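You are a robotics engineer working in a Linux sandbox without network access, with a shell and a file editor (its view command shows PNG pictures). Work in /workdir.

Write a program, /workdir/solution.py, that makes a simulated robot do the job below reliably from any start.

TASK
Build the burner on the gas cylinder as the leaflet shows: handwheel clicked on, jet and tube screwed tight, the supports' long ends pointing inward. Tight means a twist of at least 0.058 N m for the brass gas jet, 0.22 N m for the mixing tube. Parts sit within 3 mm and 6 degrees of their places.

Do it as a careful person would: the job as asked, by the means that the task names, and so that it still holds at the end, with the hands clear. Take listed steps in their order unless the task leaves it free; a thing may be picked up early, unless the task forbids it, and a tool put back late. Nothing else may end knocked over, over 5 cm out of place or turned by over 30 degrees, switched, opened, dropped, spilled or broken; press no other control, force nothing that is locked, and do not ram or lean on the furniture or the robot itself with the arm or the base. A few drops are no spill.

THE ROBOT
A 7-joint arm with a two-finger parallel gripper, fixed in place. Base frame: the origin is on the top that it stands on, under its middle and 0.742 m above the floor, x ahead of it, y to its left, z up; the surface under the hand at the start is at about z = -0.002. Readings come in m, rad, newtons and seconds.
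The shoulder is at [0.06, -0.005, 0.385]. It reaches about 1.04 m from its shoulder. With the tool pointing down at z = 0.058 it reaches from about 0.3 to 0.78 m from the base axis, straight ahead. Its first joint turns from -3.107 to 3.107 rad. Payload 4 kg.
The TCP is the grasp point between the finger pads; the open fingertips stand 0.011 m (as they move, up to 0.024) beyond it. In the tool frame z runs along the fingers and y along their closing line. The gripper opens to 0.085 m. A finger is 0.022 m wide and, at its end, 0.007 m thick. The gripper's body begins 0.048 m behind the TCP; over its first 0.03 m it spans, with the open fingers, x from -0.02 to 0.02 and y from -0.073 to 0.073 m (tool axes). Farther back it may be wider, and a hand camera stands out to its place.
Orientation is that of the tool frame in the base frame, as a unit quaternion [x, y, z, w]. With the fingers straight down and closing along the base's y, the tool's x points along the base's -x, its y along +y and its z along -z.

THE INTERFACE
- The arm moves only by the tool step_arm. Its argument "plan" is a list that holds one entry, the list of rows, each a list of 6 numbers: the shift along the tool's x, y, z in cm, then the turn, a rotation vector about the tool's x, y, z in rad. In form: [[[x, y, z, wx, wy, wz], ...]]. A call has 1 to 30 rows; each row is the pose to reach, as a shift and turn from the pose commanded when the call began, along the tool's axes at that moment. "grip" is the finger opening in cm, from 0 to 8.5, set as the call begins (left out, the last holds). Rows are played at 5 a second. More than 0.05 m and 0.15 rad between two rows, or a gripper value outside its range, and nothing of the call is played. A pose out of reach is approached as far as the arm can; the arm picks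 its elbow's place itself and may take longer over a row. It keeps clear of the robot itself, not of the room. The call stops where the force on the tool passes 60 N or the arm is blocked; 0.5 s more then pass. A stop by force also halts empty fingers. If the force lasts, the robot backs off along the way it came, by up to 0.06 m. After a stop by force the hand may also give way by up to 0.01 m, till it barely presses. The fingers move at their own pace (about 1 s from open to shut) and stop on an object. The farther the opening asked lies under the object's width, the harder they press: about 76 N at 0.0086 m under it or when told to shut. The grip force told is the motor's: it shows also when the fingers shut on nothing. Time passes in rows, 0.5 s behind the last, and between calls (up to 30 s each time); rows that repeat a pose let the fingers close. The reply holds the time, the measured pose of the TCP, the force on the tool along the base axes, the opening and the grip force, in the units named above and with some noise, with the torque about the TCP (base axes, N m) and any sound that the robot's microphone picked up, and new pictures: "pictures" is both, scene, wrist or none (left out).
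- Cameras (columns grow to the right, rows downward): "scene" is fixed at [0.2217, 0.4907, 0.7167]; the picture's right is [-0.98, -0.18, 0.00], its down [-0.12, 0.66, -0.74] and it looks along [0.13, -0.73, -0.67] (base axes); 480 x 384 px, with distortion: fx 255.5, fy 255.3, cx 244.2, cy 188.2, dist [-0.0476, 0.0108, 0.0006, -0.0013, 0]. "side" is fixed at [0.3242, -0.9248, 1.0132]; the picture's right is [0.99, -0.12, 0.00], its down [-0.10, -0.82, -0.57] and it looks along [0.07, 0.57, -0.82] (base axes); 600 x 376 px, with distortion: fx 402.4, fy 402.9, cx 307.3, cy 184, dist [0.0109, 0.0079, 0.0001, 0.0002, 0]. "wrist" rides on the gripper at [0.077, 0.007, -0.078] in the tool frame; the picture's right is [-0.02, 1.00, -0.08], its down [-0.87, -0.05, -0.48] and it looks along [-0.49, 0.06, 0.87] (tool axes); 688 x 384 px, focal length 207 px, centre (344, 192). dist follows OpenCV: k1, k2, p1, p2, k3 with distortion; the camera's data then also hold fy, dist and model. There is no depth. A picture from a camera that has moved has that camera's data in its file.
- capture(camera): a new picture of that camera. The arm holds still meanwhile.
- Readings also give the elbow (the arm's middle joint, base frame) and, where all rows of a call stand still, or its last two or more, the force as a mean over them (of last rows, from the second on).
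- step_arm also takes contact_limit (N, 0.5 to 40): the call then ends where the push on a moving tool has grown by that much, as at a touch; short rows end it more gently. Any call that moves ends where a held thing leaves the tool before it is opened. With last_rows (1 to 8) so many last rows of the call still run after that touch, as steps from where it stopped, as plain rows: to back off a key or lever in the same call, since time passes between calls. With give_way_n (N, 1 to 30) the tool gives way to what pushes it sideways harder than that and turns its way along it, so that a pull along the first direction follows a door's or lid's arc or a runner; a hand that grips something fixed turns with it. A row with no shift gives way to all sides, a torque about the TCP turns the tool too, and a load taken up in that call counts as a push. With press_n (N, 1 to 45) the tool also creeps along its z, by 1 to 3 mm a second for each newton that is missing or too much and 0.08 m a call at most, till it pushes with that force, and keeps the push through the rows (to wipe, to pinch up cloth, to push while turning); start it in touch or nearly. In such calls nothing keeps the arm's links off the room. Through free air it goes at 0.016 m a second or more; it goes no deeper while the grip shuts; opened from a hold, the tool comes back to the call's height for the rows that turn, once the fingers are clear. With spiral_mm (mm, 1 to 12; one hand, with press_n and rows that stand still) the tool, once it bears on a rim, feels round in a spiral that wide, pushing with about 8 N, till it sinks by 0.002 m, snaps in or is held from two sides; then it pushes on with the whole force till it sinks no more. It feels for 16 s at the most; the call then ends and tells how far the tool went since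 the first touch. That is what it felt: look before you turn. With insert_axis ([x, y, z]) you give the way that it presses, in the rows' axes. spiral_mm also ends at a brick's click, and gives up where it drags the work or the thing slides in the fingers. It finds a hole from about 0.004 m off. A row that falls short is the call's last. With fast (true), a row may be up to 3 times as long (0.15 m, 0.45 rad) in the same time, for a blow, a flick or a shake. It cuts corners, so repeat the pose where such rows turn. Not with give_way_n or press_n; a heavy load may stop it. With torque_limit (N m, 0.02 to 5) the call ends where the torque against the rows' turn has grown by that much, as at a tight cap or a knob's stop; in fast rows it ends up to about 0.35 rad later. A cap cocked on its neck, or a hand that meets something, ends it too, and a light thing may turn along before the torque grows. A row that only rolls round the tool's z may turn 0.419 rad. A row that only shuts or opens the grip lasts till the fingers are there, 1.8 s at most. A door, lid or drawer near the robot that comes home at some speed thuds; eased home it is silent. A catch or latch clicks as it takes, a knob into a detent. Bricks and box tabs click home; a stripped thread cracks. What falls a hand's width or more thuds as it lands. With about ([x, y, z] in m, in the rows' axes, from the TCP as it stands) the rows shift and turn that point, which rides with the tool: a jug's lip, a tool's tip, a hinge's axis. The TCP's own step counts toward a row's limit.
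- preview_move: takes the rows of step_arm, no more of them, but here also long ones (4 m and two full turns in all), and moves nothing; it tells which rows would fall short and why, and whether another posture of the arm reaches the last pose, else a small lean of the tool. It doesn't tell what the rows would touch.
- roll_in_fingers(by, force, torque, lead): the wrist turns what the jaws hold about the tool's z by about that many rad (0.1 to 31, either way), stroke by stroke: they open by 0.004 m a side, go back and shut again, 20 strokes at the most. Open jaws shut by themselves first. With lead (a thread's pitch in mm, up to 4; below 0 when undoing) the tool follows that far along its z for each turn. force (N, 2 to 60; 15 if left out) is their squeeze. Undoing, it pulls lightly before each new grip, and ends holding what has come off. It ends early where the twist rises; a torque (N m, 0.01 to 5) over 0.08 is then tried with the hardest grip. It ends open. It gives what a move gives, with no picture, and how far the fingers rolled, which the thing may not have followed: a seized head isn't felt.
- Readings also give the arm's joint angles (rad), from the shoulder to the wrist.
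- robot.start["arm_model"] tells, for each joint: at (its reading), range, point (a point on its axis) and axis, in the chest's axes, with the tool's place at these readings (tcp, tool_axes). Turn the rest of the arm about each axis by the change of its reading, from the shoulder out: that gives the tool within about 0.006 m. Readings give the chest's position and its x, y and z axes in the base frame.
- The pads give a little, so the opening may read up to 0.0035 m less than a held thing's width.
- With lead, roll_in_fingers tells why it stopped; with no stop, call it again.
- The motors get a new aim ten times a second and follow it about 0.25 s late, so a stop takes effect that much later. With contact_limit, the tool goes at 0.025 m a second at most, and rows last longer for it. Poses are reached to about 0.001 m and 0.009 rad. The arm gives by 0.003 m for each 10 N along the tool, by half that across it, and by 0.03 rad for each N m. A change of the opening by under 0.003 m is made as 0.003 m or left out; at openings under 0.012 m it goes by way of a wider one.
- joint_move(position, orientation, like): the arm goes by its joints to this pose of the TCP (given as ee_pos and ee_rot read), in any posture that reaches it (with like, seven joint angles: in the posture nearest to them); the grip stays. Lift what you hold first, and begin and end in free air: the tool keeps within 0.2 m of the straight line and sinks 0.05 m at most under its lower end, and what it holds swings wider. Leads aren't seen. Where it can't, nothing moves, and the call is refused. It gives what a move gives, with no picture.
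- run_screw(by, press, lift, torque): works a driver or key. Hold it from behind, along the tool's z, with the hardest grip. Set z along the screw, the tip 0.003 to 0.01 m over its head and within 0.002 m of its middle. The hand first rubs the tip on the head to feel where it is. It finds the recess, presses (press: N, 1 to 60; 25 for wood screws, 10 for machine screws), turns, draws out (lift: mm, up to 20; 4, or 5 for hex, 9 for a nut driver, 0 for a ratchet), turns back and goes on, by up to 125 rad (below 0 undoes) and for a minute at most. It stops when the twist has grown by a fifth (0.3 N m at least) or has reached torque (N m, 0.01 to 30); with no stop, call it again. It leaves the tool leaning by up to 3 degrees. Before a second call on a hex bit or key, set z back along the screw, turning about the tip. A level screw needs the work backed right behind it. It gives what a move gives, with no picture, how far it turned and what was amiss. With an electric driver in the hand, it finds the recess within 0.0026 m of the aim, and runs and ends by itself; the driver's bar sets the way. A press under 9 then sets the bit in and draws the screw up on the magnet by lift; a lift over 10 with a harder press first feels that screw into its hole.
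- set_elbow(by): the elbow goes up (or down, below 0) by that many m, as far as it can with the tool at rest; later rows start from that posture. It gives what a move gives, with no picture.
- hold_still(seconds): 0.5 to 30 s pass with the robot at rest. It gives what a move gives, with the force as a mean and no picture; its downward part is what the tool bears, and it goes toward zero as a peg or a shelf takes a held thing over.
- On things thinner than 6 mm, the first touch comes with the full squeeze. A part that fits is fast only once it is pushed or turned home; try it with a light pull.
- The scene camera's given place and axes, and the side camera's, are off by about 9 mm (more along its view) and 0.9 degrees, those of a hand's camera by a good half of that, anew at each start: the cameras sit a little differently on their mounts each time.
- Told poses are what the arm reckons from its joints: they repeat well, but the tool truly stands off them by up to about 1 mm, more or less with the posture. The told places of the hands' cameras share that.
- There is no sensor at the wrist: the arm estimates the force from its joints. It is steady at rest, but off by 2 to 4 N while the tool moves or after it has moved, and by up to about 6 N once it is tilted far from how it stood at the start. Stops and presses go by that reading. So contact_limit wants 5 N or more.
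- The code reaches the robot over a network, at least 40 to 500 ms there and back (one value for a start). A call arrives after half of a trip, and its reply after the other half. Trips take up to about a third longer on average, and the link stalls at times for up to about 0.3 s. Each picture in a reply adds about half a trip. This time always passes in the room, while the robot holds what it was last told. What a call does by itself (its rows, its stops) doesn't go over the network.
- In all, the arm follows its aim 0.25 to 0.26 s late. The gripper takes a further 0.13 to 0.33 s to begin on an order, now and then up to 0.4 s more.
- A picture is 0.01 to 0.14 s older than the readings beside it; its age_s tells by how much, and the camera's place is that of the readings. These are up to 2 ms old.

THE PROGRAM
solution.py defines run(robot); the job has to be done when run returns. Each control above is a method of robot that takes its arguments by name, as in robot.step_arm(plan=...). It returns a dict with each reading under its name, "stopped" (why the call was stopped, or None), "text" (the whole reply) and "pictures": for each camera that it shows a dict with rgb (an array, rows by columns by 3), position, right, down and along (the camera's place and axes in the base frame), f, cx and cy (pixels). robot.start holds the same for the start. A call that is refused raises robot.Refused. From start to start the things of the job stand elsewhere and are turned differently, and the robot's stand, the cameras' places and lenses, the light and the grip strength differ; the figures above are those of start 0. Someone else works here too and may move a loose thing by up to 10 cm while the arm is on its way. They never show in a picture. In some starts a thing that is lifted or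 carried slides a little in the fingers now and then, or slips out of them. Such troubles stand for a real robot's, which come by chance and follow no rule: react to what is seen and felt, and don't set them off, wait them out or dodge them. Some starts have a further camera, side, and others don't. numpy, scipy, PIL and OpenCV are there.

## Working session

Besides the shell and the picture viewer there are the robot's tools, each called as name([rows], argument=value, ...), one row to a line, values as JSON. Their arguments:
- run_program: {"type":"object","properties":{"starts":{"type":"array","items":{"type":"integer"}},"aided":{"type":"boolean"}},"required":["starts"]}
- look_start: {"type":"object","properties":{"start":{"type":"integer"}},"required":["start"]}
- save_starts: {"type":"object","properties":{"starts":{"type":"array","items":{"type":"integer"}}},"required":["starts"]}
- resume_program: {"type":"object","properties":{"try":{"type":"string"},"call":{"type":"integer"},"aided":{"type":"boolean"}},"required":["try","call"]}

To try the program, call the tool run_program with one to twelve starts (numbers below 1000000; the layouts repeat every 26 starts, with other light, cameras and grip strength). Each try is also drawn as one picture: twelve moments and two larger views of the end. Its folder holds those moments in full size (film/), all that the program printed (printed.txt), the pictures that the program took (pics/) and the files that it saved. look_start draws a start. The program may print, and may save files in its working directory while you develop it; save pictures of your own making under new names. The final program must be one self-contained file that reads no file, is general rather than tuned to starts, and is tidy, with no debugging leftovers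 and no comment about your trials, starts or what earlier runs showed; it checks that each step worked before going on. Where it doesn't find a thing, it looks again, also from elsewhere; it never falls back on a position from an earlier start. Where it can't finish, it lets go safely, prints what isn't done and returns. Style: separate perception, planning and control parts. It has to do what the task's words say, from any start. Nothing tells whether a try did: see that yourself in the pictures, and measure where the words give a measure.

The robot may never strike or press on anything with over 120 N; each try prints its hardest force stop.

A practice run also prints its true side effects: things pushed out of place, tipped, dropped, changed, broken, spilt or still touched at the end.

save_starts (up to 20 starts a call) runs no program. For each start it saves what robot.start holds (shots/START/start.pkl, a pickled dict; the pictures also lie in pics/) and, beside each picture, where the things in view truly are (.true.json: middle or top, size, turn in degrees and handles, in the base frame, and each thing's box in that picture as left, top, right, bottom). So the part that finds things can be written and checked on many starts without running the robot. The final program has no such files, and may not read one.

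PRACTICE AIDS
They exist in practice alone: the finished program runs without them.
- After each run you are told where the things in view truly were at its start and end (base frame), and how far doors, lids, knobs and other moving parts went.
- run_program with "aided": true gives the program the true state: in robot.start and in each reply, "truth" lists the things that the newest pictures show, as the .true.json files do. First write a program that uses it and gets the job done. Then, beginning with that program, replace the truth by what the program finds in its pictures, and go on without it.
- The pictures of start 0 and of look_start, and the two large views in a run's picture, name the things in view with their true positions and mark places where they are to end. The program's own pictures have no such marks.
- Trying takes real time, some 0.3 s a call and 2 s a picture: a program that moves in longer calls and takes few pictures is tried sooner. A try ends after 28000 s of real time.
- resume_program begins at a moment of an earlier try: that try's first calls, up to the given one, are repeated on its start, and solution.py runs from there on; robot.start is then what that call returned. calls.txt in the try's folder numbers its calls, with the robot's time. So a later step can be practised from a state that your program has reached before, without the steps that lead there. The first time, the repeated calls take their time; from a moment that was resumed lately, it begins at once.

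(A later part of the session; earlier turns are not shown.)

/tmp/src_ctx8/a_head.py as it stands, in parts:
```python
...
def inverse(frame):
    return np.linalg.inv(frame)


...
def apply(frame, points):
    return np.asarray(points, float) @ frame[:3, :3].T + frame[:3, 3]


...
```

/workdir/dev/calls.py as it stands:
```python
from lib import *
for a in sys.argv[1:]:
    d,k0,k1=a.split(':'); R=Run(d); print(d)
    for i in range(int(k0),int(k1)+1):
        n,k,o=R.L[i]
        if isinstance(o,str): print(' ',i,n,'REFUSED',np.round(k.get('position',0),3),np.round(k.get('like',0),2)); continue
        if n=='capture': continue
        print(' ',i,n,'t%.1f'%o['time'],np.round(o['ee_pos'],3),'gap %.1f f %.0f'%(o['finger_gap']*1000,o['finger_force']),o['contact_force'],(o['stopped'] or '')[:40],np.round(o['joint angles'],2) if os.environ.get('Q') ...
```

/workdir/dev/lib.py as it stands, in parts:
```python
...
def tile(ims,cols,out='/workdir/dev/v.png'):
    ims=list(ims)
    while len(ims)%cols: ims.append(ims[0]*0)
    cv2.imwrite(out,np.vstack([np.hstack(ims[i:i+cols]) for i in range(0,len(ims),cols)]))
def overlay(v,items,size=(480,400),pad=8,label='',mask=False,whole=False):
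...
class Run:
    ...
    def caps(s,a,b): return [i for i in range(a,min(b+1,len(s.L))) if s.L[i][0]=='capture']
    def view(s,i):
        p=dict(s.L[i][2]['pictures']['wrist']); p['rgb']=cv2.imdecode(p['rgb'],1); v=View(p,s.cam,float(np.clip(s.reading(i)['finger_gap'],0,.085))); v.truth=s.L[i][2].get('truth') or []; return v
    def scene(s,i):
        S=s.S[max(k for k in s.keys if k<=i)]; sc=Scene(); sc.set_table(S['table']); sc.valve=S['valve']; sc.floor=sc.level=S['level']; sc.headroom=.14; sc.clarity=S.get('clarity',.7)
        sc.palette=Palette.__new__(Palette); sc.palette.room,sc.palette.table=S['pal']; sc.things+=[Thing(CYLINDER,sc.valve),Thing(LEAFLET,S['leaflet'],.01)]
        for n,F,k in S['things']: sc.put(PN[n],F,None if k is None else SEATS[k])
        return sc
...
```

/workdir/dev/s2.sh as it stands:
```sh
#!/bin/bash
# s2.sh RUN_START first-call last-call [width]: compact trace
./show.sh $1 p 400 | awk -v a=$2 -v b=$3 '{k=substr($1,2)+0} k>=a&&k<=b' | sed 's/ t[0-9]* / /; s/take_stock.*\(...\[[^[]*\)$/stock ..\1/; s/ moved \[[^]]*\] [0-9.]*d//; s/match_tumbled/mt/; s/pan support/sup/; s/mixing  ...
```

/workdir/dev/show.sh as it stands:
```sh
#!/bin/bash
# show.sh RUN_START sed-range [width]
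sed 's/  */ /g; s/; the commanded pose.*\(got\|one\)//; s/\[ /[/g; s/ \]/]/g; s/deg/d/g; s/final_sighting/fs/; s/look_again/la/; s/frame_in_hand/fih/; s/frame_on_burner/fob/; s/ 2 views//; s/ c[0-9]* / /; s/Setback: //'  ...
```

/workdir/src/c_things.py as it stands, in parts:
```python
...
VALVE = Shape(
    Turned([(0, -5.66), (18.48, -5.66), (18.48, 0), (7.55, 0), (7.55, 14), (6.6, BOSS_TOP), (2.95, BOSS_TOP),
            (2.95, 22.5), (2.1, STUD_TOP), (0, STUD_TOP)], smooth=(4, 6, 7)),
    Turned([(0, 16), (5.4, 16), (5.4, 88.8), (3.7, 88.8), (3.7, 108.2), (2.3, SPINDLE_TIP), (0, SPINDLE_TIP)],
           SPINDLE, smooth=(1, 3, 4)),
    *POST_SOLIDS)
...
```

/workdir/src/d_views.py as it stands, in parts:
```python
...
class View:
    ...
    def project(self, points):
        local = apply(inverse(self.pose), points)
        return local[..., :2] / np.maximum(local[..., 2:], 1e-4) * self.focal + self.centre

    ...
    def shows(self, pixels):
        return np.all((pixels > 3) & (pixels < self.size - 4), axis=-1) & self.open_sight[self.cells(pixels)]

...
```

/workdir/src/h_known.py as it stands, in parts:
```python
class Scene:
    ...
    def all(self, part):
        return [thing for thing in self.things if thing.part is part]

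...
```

```bash
cd /workdir/dev; Q=1 python calls.py 028_108:1188:1201; ./s2.sh 028_108 1183 1201
```

```text
028_108
  1189 step_arm t4337.3 [ 0.302 -0.018  0.123] gap 19.8 f 0 [0.5, -0.6, -2.3]  [-0.35  0.63 -0.19  2.29  0.    0.47  2.71]
  1190 step_arm t4338.8 [ 0.299 -0.016  0.115] gap 19.8 f 0 [1.7, -0.4, 0.4]  [-0.35  0.65 -0.18  2.3   0.01  0.44  2.7 ]
  1191 step_arm t4340.6 [ 0.299 -0.016  0.115] gap 5.8 f 84 [0.8, 1.4, -1.2]  [-0.34  0.65 -0.18  2.31  0.01  0.42  2.7 ]
  1192 step_arm t4343.2 [ 0.299 -0.016  0.165] gap 5.8 f 84 [1.7, 0.5, -1.7]  [-0.38  0.5  -0.23  2.28 -0.    0.6   2.7 ]
  1193 joint_move t4345.3 [0.3   0.085 0.205] gap 5.8 f 84 [0.4, 1.6, -0.6]  [-0.1   0.38 -0.28  2.25 -0.12  0.7   2.45]
  1194 joint_move t4357.8 [ 0.466 -0.02   0.29 ] gap 5.8 f 84 [0.5, -0.2, -2.1]  [ 0.08  0.48 -0.    1.65  0.19  1.2  -1.53]
  1195 step_arm t4359.3 [ 0.466 -0.02   0.29 ] gap 25.9 f 0 [0.4, -0.4, -1.2]  [ 0.08  0.48 -0.    1.65  0.19  1.2  -1.53]
  1196 hold_still t4361.0 [ 0.466 -0.02   0.29 ] gap 25.9 f 0 [0.3, -0.5, -1.0]  [ 0.08  0.48 -0.    1.65  0.19  1.2  -1.53]
  1197 hold_still t4363.2 [ 0.466 -0.02   0.29 ] gap 25.9 f 0 [0.4, -0.4, -1.1]  [ 0.08  0.48 -0.    1.65  0.19  1.2  -1.53]
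  1198 joint_move t4365.5 [0.376 0.024 0.223] gap 25.9 f 0 [1.4, 1.1, 0.1]  [ 0.14  0.5   0.02  1.92  0.06  1.03 -1.21]
  1199 joint_move t4366.8 [0.375 0.024 0.173] gap 25.9 f 0 [1.5, 1.5, -1.3]  [ 0.15  0.61  0.02  1.96  0.06  0.89 -1.22]
  1200 step_arm t4368.6 [0.376 0.023 0.173] gap 85.1 f 0 [1.4, 0.4, -0.4]  [ 0.14  0.6   0.02  1.96  0.06  0.89 -1.21]
#1185 la sup ag 0.66 at [0.288 -0.009 0.059] err [0.6 -0.5 -0.1] 1.0d
#1185 pick sup grip 0 1.0 0.4 [15, 18]
#1188 fs ag 0.68 [-0.1 1. -0.1] 0.0d err [0.5 0.5 -0.2] 1.0d
#1195 heard: thud [0.4, -0.4, -1.2]
#1196 >>> INJ the sup dropped at r 0.10 z 0.29.
```

```bash
cd /workdir/dev; cat > pw.py <<'E'
from lib import *
# pw.py RUN:call ... : pictures with the next known scene drawn in
ims=[]; Rs={}
for a in sys.argv[1:]:
    d,k=a.split(':'); R=Rs.get(d) or Run(d); Rs={d:R}; sc=R.scene(min([x for x in R.keys if x>=int(k)]+[R.keys[-1]])); k=R.caps(0,int(k))[-1]; v=R.view(k)
    items=[(t.shape,t.frame) for t in sc.things[1:] if v.shows(v.project(apply(t.frame,t.shape.filling))).any() and (apply(inverse(v.pose),apply(t.frame,t.shape.corners))[:,2]>0).all()] or [(VALVE,sc.valve)]
    ims.append(overlay(v,items,(688,384),whole=True)[:310,110:580].copy()); cv2.putText(ims[-1],f'{d}:{k}',(3,14),0,.5,(0,255,255))
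tile(ims,3)
E
python pw.py 028_108:1236 028_108:1263 028_108:1343 028_108:1362 028_108:1378 028_108:1390; python calls.py 028_108:1364:1369 028_108:1393:1396; ./s2.sh 028_108 1197 1243
```

```text
028_108
  1364 joint_move t5183.5 [0.332 0.115 0.079] gap 0.0 f 64 [2.2, -0.8, 2.2]  
  1365 step_arm t5186.0 [0.322 0.129 0.035] gap 0.0 f 64 [0.9, 0.1, 0.8]  
  1366 step_arm t5188.3 [0.323 0.128 0.026] gap 0.0 f 64 [1.3, -0.7, 3.0] stopped in row 5: the force on the tool  
  1367 step_arm t5192.6 [0.259 0.065 0.027] gap 0.0 f 64 [0.2, 1.2, 1.0]  
  1368 step_arm t5193.5 [0.259 0.064 0.036] gap 0.0 f 64 [1.9, 0.8, 0.2]  
  1369 step_arm t5196.2 [0.269 0.052 0.084] gap 0.0 f 64 [1.2, 0.2, -0.3]  
028_108
  1394 step_arm t5303.5 [0.257 0.069 0.03 ] gap 25.9 f 0 [-0.3, 2.3, 0.9]  
  1395 step_arm t5305.1 [0.256 0.07  0.027] gap 25.9 f 0 [2.1, 0.8, 0.1] stopped in row 4: the force on the tool  
  1396 hold_still t5307.3 [0.255 0.07  0.027] gap 25.9 f 0 [2.0, 1.4, 0.1]  
#1231 stock ..jet[0.45 0.36]
#1236 mt sup r0.03 z-0.00 merit 0.40/0.64 at [0.378 0.083 0.015] err [-17.2 -22.6 9.] 87.5d
#1236 la sup ag 0.60 at [0.396 0.106 0.007] err [0.9 0.2 1.3] 89.8d
#1243 drag tilt 18 way [-0.064 -0.064 0.]
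```

View /workdir/dev/v.png

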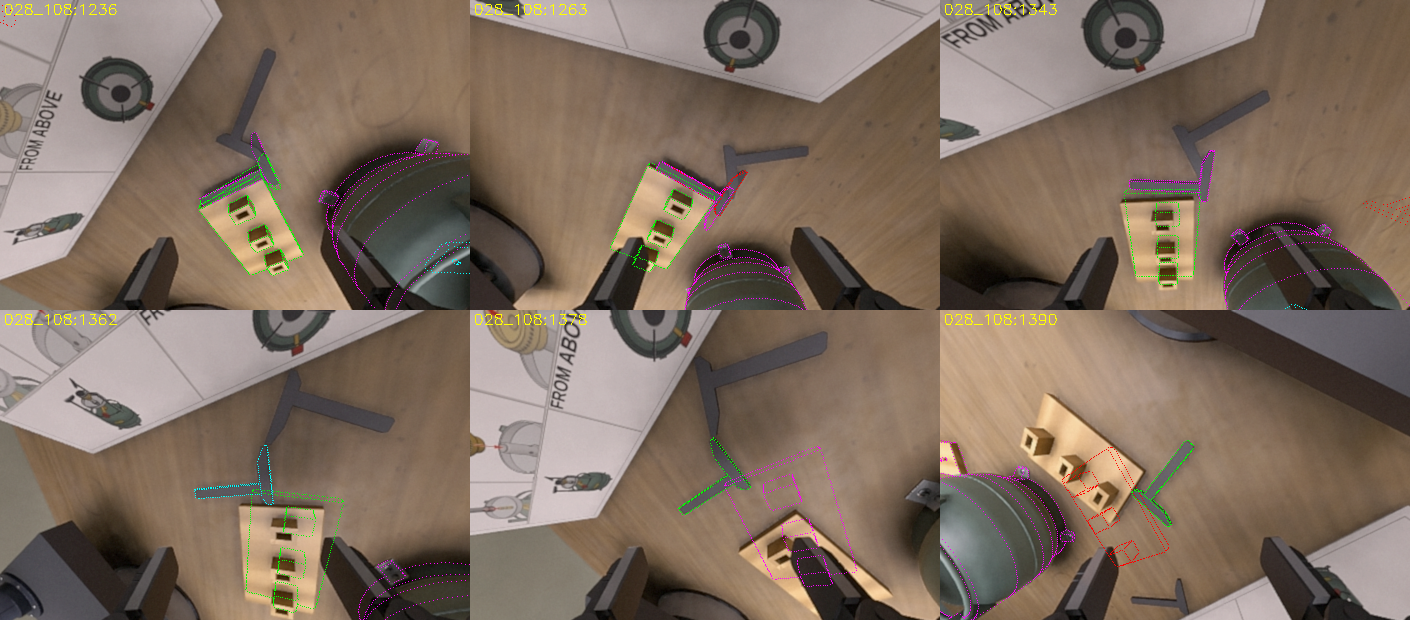

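```bash
cd /workdir && ls && wc -l src/*.py && cat dev/build.sh && ls dev && ls -d */ | head -50
```

```text
__pycache__
dev
pics
runs
shots
solution.py
src
start0
   142 src/a_head.py
   169 src/b_solids.py
   206 src/c_things.py
   290 src/d_views.py
   181 src/e_scene.py
    63 src/h_known.py
   274 src/i_find.py
    80 src/k_kin.py
   319 src/l_plan.py
   204 src/m_arm.py
   312 src/p_job.py
  2240 total
#!/bin/bash
# build.sh [extra.py ...]: no argument = final program
cd /workdir
if [ $# -eq 0 ]; then cat src/*.py > solution.py; else
( cat src/*.py; echo; sed -n '/^NAMES=/,/return Thing(sh/p' dev/lib.py; for f in "$@"; do cat dev/$f; done; cat dev/hook.py ) > solution.py; fi
python -m py_compile solution.py && wc -l solution.py
b2.sh
base0.py
base1.py
build.sh
c1.py
calls.py
corr0.npy
cyl0.pkl
depth.py
ed.py
forcedrag.py
hook.py
inject.py
lib.py
m1.py
m2.py
m3.py
m4.py
m5.py
m_scene0.png
m_scene1.png
m_scene2.png
m_side0.png
m_side1.png
m_side2.png
m_wrist0.png
m_wrist1.png
m_wrist2.png
meas.py
mkres.py
mont.py
none.py
pp.sh
pv.py
pw.py
res.py
s2.sh
s3.sh
sb.sh
show.sh
slides.py
survey.py
survey.txt
t1.py
t10.py
t11.py
t12.py
t13.py
t14.py
t15.py
t16.py
t17.py
t18.py
t19.py
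t2.py
t20.py
t21.py
t22.py
t23.py
t24.py
t25.py
t26.py
t27.py
t28.py
t29.py
t3.py
t30.py
t31.py
t32.py
t33.py
t34.py
t35.py
t36.py
t37.py
t38.py
t39.py
t4.py
t40.py
t41.py
t42.py
t43.py
t44.py
t45.py
t46.py
t47.py
t48.py
t49.py
t5.py
t50.py
t51.py
t52.py
t53.py
t54.py
t55.py
t56.py
t57.py
t58.py
t59.py
t6.py
t60.py
t61.py
t62.py
t63.py
t64.py
t65.py
t66.py
t67.py
t68.py
t7.py
t8.py
t9.py
tri.py
v.png
v2.png
x0.py
x1.py
x2.py
x3.py
x4.py
x5.py
x6.py
x7.py
y0.py
y1.py
__pycache__/
dev/
pics/
runs/
shots/
src/
start0/
```

```bash
cd /workdir && cat src/a_head.py src/b_solids.py src/c_things.py
```

```text
"""Builds the picnic burner on its gas cylinder.

The file has five parts: geometry (small helpers and the shapes of the things), perception
(finding and measuring things with the wrist camera), planning (postures, clearances, grasps),
control (moving the arm) and the job itself. Lengths are in metres and angles in radians;
poses are 4 x 4 matrices in the base frame unless their name says otherwise.
"""
import collections
import contextlib
import copy
import functools
import itertools

import cv2
import numpy as np
from scipy import ndimage
from scipy.linalg import expm
from scipy.sparse.csgraph import dijkstra
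from scipy.spatial.transform import Rotation

# ======================================================================================
# Geometry
# ======================================================================================

MM = 0.001
DEG = np.pi / 180
EX, EY, EZ = np.eye(3)


def first(row):
    return row[0]


def norm(v):
    return np.linalg.norm(v, axis=-1)


def unit(v):
    v = np.asarray(v, float)
    return v / np.maximum(norm(v), 1e-12)[..., None]


def wrap(angle):
    return (angle + np.pi) % (2 * np.pi) - np.pi


def ramp(value, zero, one):
    return np.clip((value - zero) / (one - zero), 0, 1)


def heading(angle):
    """The level unit vector at this angle from the x axis."""
    return np.array([np.cos(angle), np.sin(angle), 0.0])


def azimuth(v):
    return np.arctan2(v[1], v[0])


def angle_between(a, b):
    return np.arccos(np.clip(unit(a) @ unit(b), -1, 1))


def rotation(vector):
    return cv2.Rodrigues(np.asarray(vector, float))[0]


def rotation_vector(matrix):
    return Rotation.from_matrix(matrix).as_rotvec()


def pose(position=(0, 0, 0), axes=None):
    result = np.eye(4)
    result[:3, 3] = position
    if axes is not None:
        result[:3, :3] = axes
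    return result


def axes_from(z, x_hint):
    """Right-handed axes with the given z, and x as near to the hint as can be."""
    z = unit(z)
    y = unit(np.cross(z, x_hint))
    return np.column_stack([np.cross(y, z), y, z])


def inverse(frame):
    return np.linalg.inv(frame)


def sized(frame, scale):
    """The frame with its axes stretched: the frame of a thing carries the thing's size."""
    return frame @ np.diag([scale, scale, scale, 1.0])


def size_of(frame):
    return norm(frame[:3, 0])


def rigid(frame):
    return sized(frame, 1 / size_of(frame))


def apply(frame, points):
    return np.asarray(points, float) @ frame[:3, :3].T + frame[:3, 3]


def shifted(frame, offset):
    return pose(frame[:3, 3] + offset, frame[:3, :3])


def turned(frame, vector, about=None):
    """The frame turned by a rotation vector about a point (its own origin if left out)."""
    about = frame[:3, 3] if about is None else about
    turn = rotation(vector)
    return pose(about + turn @ (frame[:3, 3] - about), turn @ frame[:3, :3])


def difference(start, end):
    """The shift and the rotation vector that lead from one pose to another."""
    return end[:3, 3] - start[:3, 3], rotation_vector(rigid(end)[:3, :3] @ rigid(start)[:3, :3].T)


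def straight_path(start, end, step, turn_step):
    """Evenly spaced poses after start, up to and including end."""
    shift, turn = difference(start, end)
    count = int(np.ceil(max(norm(shift) / step, norm(turn) / turn_step, 1)))
    return [shifted(turned(start, turn * k / count), shift * k / count) for k in range(1, count + 1)]


def around(count):
    """So many angles, evenly spread over a full turn."""
    return np.arange(count) * 2 * np.pi / count


def lattice(*spans):
    """All offsets on a grid; each span is a direction, how far to go both ways, and the step."""
    offsets = np.zeros((1, 3))
    for direction, reach, step in spans:
        row = np.outer(np.arange(-round(reach / step), round(reach / step) + 1) * step, direction)
        offsets = (offsets[:, None] + row).reshape(-1, 3)
    return offsets


SKIN = 0.2 * MM  # solids are this much smaller for sight tests, so that they don't hide their own edges


def inset(polygon, by):
    """A counter-clockwise polygon with its sides moved inward."""
    sides = unit(np.roll(polygon, -1, axis=0) - polygon)
    inward = np.column_stack([-sides[:, 1], sides[:, 0]])
    before = np.roll(inward, 1, axis=0)
    return polygon + by * (inward + before) / (1 + np.sum(inward * before, axis=1))[:, None]


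def polygon_distance(points, polygon):
    """How far points in a plane lie outside a polygon (below 0 inside)."""
    sides = np.roll(polygon, -1, axis=0) - polygon
    x, y = points[..., :1] - polygon[:, 0], points[..., 1:] - polygon[:, 1]
    share = np.clip((x * sides[:, 0] + y * sides[:, 1]) / np.sum(sides ** 2, axis=1), 0, 1)
    gap = np.hypot(x - share * sides[:, 0], y - share * sides[:, 1]).min(axis=-1)
    crossed = ((y >= 0) != (y >= sides[:, 1])) & ((x * sides[:, 1] < y * sides[:, 0]) == (sides[:, 1] > 0))
    return np.where(crossed.sum(axis=-1) % 2, -gap, gap)


def line_samples(start, end, spacing):
    """Points along a line, short of its ends, with the line's direction."""
    count = max(1, int(round(norm(end - start) / spacing)))
    share = (np.arange(count) + 1) / (count + 1)
    return start + share[:, None] * (end - start), np.tile(unit(end - start), (count, 1))


class Turned:
    """A solid of revolution about z. The profile is (radius, height) in mm, counter-clockwise."""

    def __init__(self, profile, place=None, smooth=()):
        self.profile = np.array(profile, float) * MM
        self.place = np.eye(4) if place is None else place
        self.smooth = smooth
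        self.core = inset(self.profile, SKIN)
        self.core[self.profile[:, 0] == 0, 0] = 0
        self.corners = np.array([r * heading(angle) + z * EZ for r, z in self.profile for angle in around(16)])

    def distance(self, points):
        return polygon_distance(np.stack([norm(points[..., :2]) + 1e-9, points[..., 2]], axis=-1), self.profile)

    def edges(self, eye, spacing):
        """The rims, and the lines along which the walls turn away from the eye."""
        for k, (radius, height) in enumerate(self.profile):
            if radius > 0 and k not in self.smooth:
                angles = np.linspace(0, 2 * np.pi, max(8, int(2 * np.pi * radius / spacing)), endpoint=False)
                cos, sin = np.cos(angles), np.sin(angles)
                yield (np.column_stack([radius * cos, radius * sin, height + 0 * cos]),
                       np.column_stack([-sin, cos, 0 * cos]))
        for (r0, z0), (r1, z1) in zip(self.profile, np.roll(self.profile, -1, axis=0)):
            if z1 - z0 < SKIN:
                continue
            cosine = (r0 + (r1 - r0) / (z1 - z0) * (eye[2] - z0)) / max(norm(eye[:2]), 1e-9)
            for side in (1, -1) if abs(cosine) < 1 else ():
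                outward = heading(azimuth(eye) + side * np.arccos(cosine))
                yield line_samples(r0 * outward + z0 * EZ, r1 * outward + z1 * EZ, spacing)

    def hides(self, points, eye):
        """Which of the lines from the points to the eye pass through the solid."""
        (r0, z0), (dr, dz) = self.core.T, (np.roll(self.core, -1, axis=0) - self.core).T
        start, way = points[:, None, :], (eye - points)[:, None, :]
        level, slope = dz * r0 + dr * (start[..., 2] - z0), dr * way[..., 2]
        a = dz ** 2 * np.sum(way[..., :2] ** 2, -1) - slope ** 2
        b = dz ** 2 * np.sum(start[..., :2] * way[..., :2], -1) - level * slope
        c = dz ** 2 * np.sum(start[..., :2] ** 2, -1) - level ** 2
        root = np.sqrt(np.maximum(b * b - a * c, 0))
        hidden = np.zeros(len(points), bool)
        for side in (1, -1):
            share = (side * root - b) / np.where(np.abs(a) < 1e-30, 1e-30, a)
            hit = start + share[..., None] * way
            r, z = norm(hit[..., :2]) - r0, hit[..., 2] - z0
            along = (r * dr + z * dz) / (dr ** 2 + dz ** 2)
            on_wall = (np.abs(r * dz - z * dr) < 1e-6 * np.hypot(dr, dz)) & (along >= 0) & (along <= 1)
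            hidden |= np.any(on_wall & (share > 0) & (share < 1), axis=1)
        return hidden


class Prism:
    """A convex outline in x and y (mm, counter-clockwise), drawn out between two heights."""

    def __init__(self, outline, bottom, top, place=None, plain=()):
        self.outline = np.array(outline, float) * MM
        self.heights = bottom * MM, top * MM
        self.place = np.eye(4) if place is None else place
        self.plain = plain
        sides = unit(np.roll(self.outline, -1, axis=0) - self.outline)
        self.normals = np.vstack([np.column_stack([sides[:, 1], -sides[:, 0], 0 * sides[:, 0]]), EZ, -EZ])
        self.offsets = np.r_[np.sum(self.normals[:-2, :2] * self.outline, axis=1), top * MM, -bottom * MM]
        self.corners = np.array([(x, y, z) for x, y in self.outline for z in self.heights])

    def distance(self, points):
        aside = polygon_distance(points[..., :2], self.outline)
        beyond = np.maximum(self.heights[0] - points[..., 2], points[..., 2] - self.heights[1])
        return np.where((aside > 0) & (beyond > 0), np.hypot(aside, beyond), np.maximum(aside, beyond))

    def edges(self, eye, spacing):
        for k, (a, b) in enumerate(zip(self.outline, np.roll(self.outline, -1, axis=0))):
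            yield line_samples(np.r_[a, self.heights[0]], np.r_[a, self.heights[1]], spacing)
            for height in () if k in self.plain else self.heights:
                yield line_samples(np.r_[a, height], np.r_[b, height], spacing)

    def hides(self, points, eye):
        room = self.offsets - SKIN - points @ self.normals.T
        rate = (eye - points) @ self.normals.T
        share = room / np.where(np.abs(rate) < 1e-12, 1e-12, rate)
        return np.where(rate < 0, share, 0).max(axis=1) < np.where(rate >= 0, share, 1).min(axis=1)


class Mouth:
    """The outline (mm) of an opening in a level face."""

    def __init__(self, outline, height, place=None):
        self.corners = np.array([(x, y, height) for x, y in outline]) * MM
        self.place = np.eye(4) if place is None else place

    def distance(self, points):
        return np.full(points.shape[:-1], np.inf)

    def edges(self, eye, spacing):
        return [line_samples(a, b, spacing) for a, b in zip(self.corners, np.roll(self.corners, -1, axis=0))]

    def hides(self, points, eye):
        return np.zeros(len(points), bool)


class Shape:
    """A rigid thing made of solids, which knows the edges that it shows to an eye."""

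    def __init__(self, *solids):
        self.solids = solids
        self.hulls = [apply(solid.place, solid.corners) for solid in solids]
        self.corners = np.vstack(self.hulls)
        self.middle = (self.corners.min(axis=0) + self.corners.max(axis=0)) / 2
        self.reach = norm(self.corners - self.middle).max()

    def distance(self, points):
        return np.min([solid.distance(apply(inverse(solid.place), points)) for solid in self.solids], axis=0)

    def filling(self):
        """About a hundred points spread through the shape."""
        points = self.middle + lattice(*[(axis, self.reach, self.reach / 16) for axis in rotation((0.3, 0.2, 0.1))])
        points = points[self.distance(points) < 0]
        return points[np.linspace(0, len(points) - 1, 100).astype(int)]

    def hides(self, points, eye):
        hidden = np.zeros(len(points), bool)
        for solid in self.solids:
            local = inverse(solid.place)
            hidden |= solid.hides(apply(local, points), apply(local, eye))
        return hidden

    def edges(self, eye, spacing):
        """Points on the visible edges, and the edges' directions there."""
        points, directions = [], []
        for solid in self.solids:
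            for p, d in solid.edges(apply(inverse(solid.place), eye), spacing):
                points.append(apply(solid.place, p))
                directions.append(d @ solid.place[:3, :3].T)
        points, directions = np.vstack(points), np.vstack(directions)
        shown = ~self.hides(points, eye)
        return points[shown], directions[shown]


def rectangle(x0, x1, y0, y1):
    return [(x0, y0), (x1, y0), (x1, y1), (x0, y1)]


# The kit's measures at its nominal size; the actual size is measured on the cylinder.
# The valve's frame sits on top of its flange, with x along the spindle.
FLANGE_HEIGHT = 184.0
BOSS_TOP = 15.3
STUD_TOP = 23.5
SPINDLE_LEVEL = -21.0
SPINDLE_TIP = 109.8
POST_RADIUS = 85.0
POST_TOP = 9.7
POST_ANGLES = (60 * DEG, 180 * DEG, -60 * DEG)
BOARD_TOP = 11.5
BLOCK_TOP = 13.4
SPINDLE = pose(SPINDLE_LEVEL * MM * EZ, axes_from(EX, EZ))
POSTS = [pose(POST_RADIUS * MM * heading(angle), rotation(angle * EZ)) for angle in POST_ANGLES]
UPRIGHT_SHEET = pose(axes=axes_from(-EY, EX))

POST_SOLIDS = [solid for post in POSTS for solid in (
    Prism(rectangle(-10, 10, -6.15, 6.15), -45, POST_TOP, post),
    Mouth(rectangle(-8, 8, -4.18, 4.18), POST_TOP, post))]
VALVE = Shape(
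    Turned([(0, -5.66), (18.48, -5.66), (18.48, 0), (7.55, 0), (7.55, 14), (6.6, BOSS_TOP), (2.95, BOSS_TOP),
            (2.95, 22.5), (2.1, STUD_TOP), (0, STUD_TOP)], smooth=(4, 6, 7)),
    Turned([(0, 16), (5.4, 16), (5.4, 88.8), (3.7, 88.8), (3.7, 108.2), (2.3, SPINDLE_TIP), (0, SPINDLE_TIP)],
           SPINDLE, smooth=(1, 3, 4)),
    *POST_SOLIDS)
RING = Shape(Turned([(84, -50), (91, -50), (91, -47), (84, -47)]), VALVE.solids[0])
CYLINDER = Shape(
    Turned([(0, -184), (83, -184), (83, -166), (92, -148), (96, -128), (96, -90), (92, -50), (84, -48), (15, -36),
            (15, -6), (0, -6)]),
    *[Prism([(84, -184), (101, -184), (101, -178), (84, -170)], -8, 8, turned(UPRIGHT_SHEET, (angle + 45 * DEG) * EZ))
      for angle in around(4)],
    *VALVE.solids)
SLOTS = [pose(np.array([6.9, y, 0]) * MM) for y in (0, -58.1, 58.1)]
LEAFLET = Shape(Prism([(-96, 0), (96, 0), (57, 267)], -213, 213, pose(axes=axes_from(EX, EY)), plain=(1,)))
TABLE_TOP = np.array(rectangle(-640, 640, -443, 443)) * MM
ROBOT_STAND = Shape(
    Prism(rectangle(-90, 122, -130, 217), 68, 102),
    Turned([(0, -10), (118, -10), (118, 15), (70, 15), (70, 102), (0, 102)]),
    Turned([(0, 102), (50, 102), (50, 430), (0, 430)], pose(60 * MM * EX)),
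    Turned([(0, 102), (26, 102), (26, 810), (100, 810), (100, 1200), (0, 1200)], pose((-56 * MM, 170 * MM, 0))))


class Grip:
    """A way to pinch a part: at a point (mm), along a closing line, over a width (mm).

    reach is how far the fingertips go below that point (mm); fits says whether the part can be put on like this.
    A skew pinch spans more than the width (mm) until it has turned the part into line.
    play is how much wider than that the fingers come and go (mm).
    """

    def __init__(self, point, line, width, reach, cost=0.0, fits=True, skew=0, play=14):
        self.point, self.line, self.cost, self.fits = np.array(point) * MM, unit(line), cost, fits
        self.width, self.reach, self.skew, self.play = width * MM, reach * MM, skew * MM, play * MM


class Part:
    """A loose part. Its frame sits in the middle of the end that goes on first, with z toward the other end.

    rests lists which of its directions point up when it lies; stroke is how far it slides onto its place (mm).
    """

    def __init__(self, name, colour, shape, rests, grips=(), stroke=0, round_=True):
        self.name, self.colour, self.shape, self.rests, self.grips = name, colour, shape, rests, grips
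        self.stroke, self.round = stroke * MM, round_

    def spins(self, frame):
        """The frames in which the part looks the same."""
        return [frame @ pose(axes=rotation(angle * EZ)) for angle in around(24 if self.round else 1)]

    def lying(self, up, spot, scale, turns):
        """The frames of the part at rest on a spot with the given direction up, turned in so many ways."""
        axes = axes_from(up, EX if abs(up[2]) == 1 else EZ).T * scale
        foot = np.r_[(axes @ self.shape.middle)[:2], (self.shape.corners @ axes[2]).min()]
        return [pose(spot, rotation(angle * EZ)) @ pose(-foot, axes)
                for angle in around(1 if self.round and abs(up[2]) == 1 else turns)]

    def tumbled(self, scale):
        """The frames of the part on the origin in attitudes of all kinds; a flat part isn't taken to stand on end."""
        if self.round:
            tilts = np.linspace(0, np.pi, 13)
            ups = [(np.round((np.sin(tilt), 0, np.cos(tilt)), 9), 1 + int(23 * np.sin(tilt))) for tilt in tilts]
        else:
            ups = [(unit(heading(angle) + lean), 36) for angle in around(12) for lean in lattice((EZ, 0.5, 0.25))]
        return [frame for up, turns in ups for frame in self.lying(up, np.zeros(3), scale, turns)]


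WHEEL = Part(
    "handwheel", "red",
    Shape(Turned([(0, 12), (4.2, 12), (4.2, 0), (15.85, 0), (15.85, 13.4), (15.5, 21.8), (13, 24), (0, 24)],
                 smooth=(1, 5))),
    [EX, EZ, -EZ], [Grip((0, 0, 12), EY, 32, 10), Grip((0, 0, 12), EZ, 24, 10, 0.5, fits=False)], 13.6)
JET = Part(
    "gas jet", "brass",
    Shape(Turned([(0, 8), (3.3, 8), (3.3, 0), (7.05, 0), (7.05, 9.2), (7.05, 13.1), (2.4, 17), (0, 17)], smooth=(1,))),
    [EX, EZ, -EZ, unit((0.695, 0, -0.719))],
    [Grip((0, 0, 8), EY, 14.1, 5.6), Grip((0, 0, 8.5), EZ, 17, 5.6, 0.5, fits=False),
     Grip((0, 0, 8), EY, 14.1, 2, 2.0, fits=False, play=8),
     *[Grip((0, 0, 7), EY + side * EZ, 14.1, 5.6, 1.2, fits=False, skew=5) for side in (0.3, 0.6, 1, 1.7)]], 5.3)
SHIELD = Part(
    "wind shield", "steel",
    Shape(Turned([(8.2, 0), (22, 0), (62.8, 11.8), (62.8, 25.4), (59.6, 25.4), (59.6, 14.5), (23.2, 3.2), (8.2, 3.2)])),
    [EZ, unit(EX + 0.25 * EZ), -EZ],
    [Grip((60.8, 0, 21.2), EX, 4, 5), Grip((35.5, 0, 7.5), (54.6, 0, 13), 56.5, 3.5, fits=False)], 32.3)
TUBE = Part(
    "mixing tube", "steel",
    Shape(Turned([(8, 0), (15.2, 0), (15.2, 10), (11.6, 10), (11.6, 52.7), (8, 52.7)])),
    [unit(EX - 0.07 * EZ), EZ, -EZ],
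    [Grip((0, 0, 34), EY, 23.2, 10.5), Grip((0, 0, 26.35), EZ, 52.7, 9, 0.5, fits=False),
     Grip((0, 0, 6), EY, 30.4, 11, 1.0, fits=False),
     *[Grip((0, 0, 31), EY + side * EZ, 23.2, 10, 1.5, fits=False, skew=14) for side in (0.25, 0.5)]], 22.9)
HEAD = Part(
    "burner head", "brass",
    Shape(Turned([(12.2, 0), (17, 0), (17, 12), (28, 13.6), (28, 27.3), (21.45, 27.3), (21.45, 21.4), (6.3, 21.4),
                  (6.3, 15), (12.2, 15)])),
    [EZ, EX, -EZ, unit((13.6, 0, 11))], [Grip((0, 0, 20.5), EY, 56, 9), Grip((0, 0, 19), EY, 56, 6.5, 0.5)], 13.8)
CAP = Part(
    "burner cap", "black",
    Shape(Turned([(0, 0), (20.5, 0), (20.5, 6), (27.8, 6), (27.8, 14.3), (0, 16.4)])),
    [EZ, EX, -EZ], [Grip((0, 0, 10.2), EY, 55.6, 3.2), Grip((0, 0, 9.5), EY, 55.6, 5.5, 0.5, fits=False)], 5.7)
SUPPORT = Part(
    "pan support", "black",
    Shape(Prism(rectangle(-6.35, 6.35, 0, 93.2), -2.95, 2.95, UPRIGHT_SHEET, plain=(2,)),
          Prism([(-50.2, 106), (-50.2, 101.3), (-33.5, 93.2), (11.8, 93.2), (21.2, 98.8), (21.2, 106)],
                -2.95, 2.95, UPRIGHT_SHEET)),
    [EY, -EY, unit((101.3, 0, 43.85)), unit((-98.8, 0, 14.85))],
    [Grip((0, 0, 97), EY, 5.9, 14), Grip((0, 0, 68), EX, 12.7, 14, 0.5), Grip((0, 0, 64), EX, 12.7, 2.2, 1.5),
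     Grip((-14.5, 0, 103.5), EX, 71.4, 7, 3.0), Grip((-23, 0, 99.6), EZ, 12.8, 2.2, 1.5, fits=False),
     *[Grip((0, 0, z), EX, 12.7, 2.2, 3.0, fits=False) for z in (10, 28, 46, 80)],
     *[Grip((0, 0, z), EX + side * EZ, 12.7, 2.2, 4.0, fits=False, skew=10) for z in (14, 45, 72) for side in (-0.45, 0.45)],
     *[Grip((-30, 0, 100), EZ + side * EX, 12.8, 2.2, 4.0, fits=False, skew=10) for side in (-0.45, 0.45)]],
    24.4, round_=False)
BOARD = Part(
    "parts board", "wood",
    Shape(Prism(rectangle(-72.6, 72.6, -31.1, 31.1), 0, BOARD_TOP),
          Turned([(0, BOARD_TOP), (7, BOARD_TOP), (7, 25), (0, 25)]),
          Turned([(0, BOARD_TOP), (2.7, BOARD_TOP), (2.7, 18), (0, 18)], pose(-46 * MM * EX))),
    [EZ], round_=False)
BLOCK = Part(
    "slotted block", "wood",
    Shape(Prism(rectangle(-50.4, 50.4, -81.6, 81.6), 0, BLOCK_TOP),
          *[Prism(rectangle(-14.6, 14.6, -10.6, 10.6), BLOCK_TOP, 38.5, slot) for slot in SLOTS]),
    [EZ], round_=False)
TRAY_TOPS = {BOARD: BOARD_TOP * MM, BLOCK: BLOCK_TOP * MM}
KIT = (SHIELD, BLOCK, SUPPORT, SUPPORT, SUPPORT, BOARD, WHEEL, CAP, HEAD, TUBE, JET)  # the plainest to see come first

Thread = collections.namedtuple("Thread", "pitch travel squeeze torque")


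class Seat:
    """A part's place on the burner, in the valve's frame; a threaded part is let go at the start of its thread.

    A part that stops less than the slack (mm) short of there has found its way in.
    """

    def __init__(self, part, frame, slack, thread=None, clicks=False):
        self.part, self.frame, self.slack, self.thread, self.clicks = part, frame, slack * MM, thread, clicks
        self.start = frame @ pose((thread.travel if thread else 0) * EZ)


SEATS = (  # in the leaflet's order
    Seat(WHEEL, SPINDLE @ pose(96.7 * MM * EZ), 8, clicks=True),
    Seat(JET, pose(BOSS_TOP * MM * EZ), 2.5, Thread(pitch=1.0 * MM, travel=2.9 * MM, squeeze=15, torque=0.2)),
    Seat(SHIELD, pose(), 7),
    Seat(TUBE, pose(3.2 * MM * EZ), 3.5, Thread(pitch=1.5 * MM, travel=6.2 * MM, squeeze=32, torque=0.5)),
    Seat(HEAD, pose(42.1 * MM * EZ), 4),
    Seat(CAP, pose(63.7 * MM * EZ), 2.8),
    *[Seat(SUPPORT, post @ pose(-14.6 * MM * EZ), 13) for post in POSTS])


def fingertip(gap):
    """How far the fingertips stand beyond the TCP at this opening."""
    return np.sqrt(0.05715 ** 2 - (gap / 2 - 0.0045) ** 2) - 0.0328


def pads(gap):
    """The two finger pads, in the tool frame."""
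    inner, tip = gap / 2 / MM - 0.2, fingertip(gap) / MM
    return Shape(Prism(rectangle(-10.2, 11, inner, inner + 7), tip - 37, tip),
                 Prism(rectangle(-10.2, 11, -inner - 7, -inner), tip - 37, tip))


def corners(low, high):
    return np.array(list(itertools.product(*zip(low, high))), float)


def finger_hulls(gap):
    """Corner points of convex bodies that cover the fingers and the palm, in the tool frame."""
    inner, tip = gap / 2 / MM, fingertip(gap) / MM
    hulls = [corners((-11, inner, tip - 42), (11, inner + 7, tip)),
             corners((-8, inner, tip - 45), (8, inner + 15, tip - 3)),
             np.vstack([corners((-18, inner, tip - 50), (18, inner + 16, tip - 38)),
                        corners((-20, 4, -75), (20, 22, -65))]),
             np.vstack([corners((-14, inner + 5, tip - 55), (14, inner + 33, tip - 42)),
                        corners((-14, 20, -80), (14, 58 + 0.3 * inner, tip - 78))])]
    palm = np.vstack([corners((-20, -20, -60), (20, 20, -48)), corners((-32, -38, -78), (32, 38, -68))])
    return [hull * MM * (1, side, 1) for hull in hulls for side in (1, -1)] + [palm * MM]


WRIST_HULLS = [hull * MM for hull in (
    corners((-16, -18, -33), (16, 18, 0)) @ rotation(25 * DEG * EY) + (79, 0, -79),  # the camera
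    corners((-53, -16, -120), (-28, 16, -79)),
    corners((-18, -64, -98), (18, 64, -78)),
    corners((30, -46, -165), (78, 46, -135)),
    *[corners((-41, -12, -160), (41, 12, -98)) @ rotation(angle * EZ) for angle in around(12)[:6]])]
```

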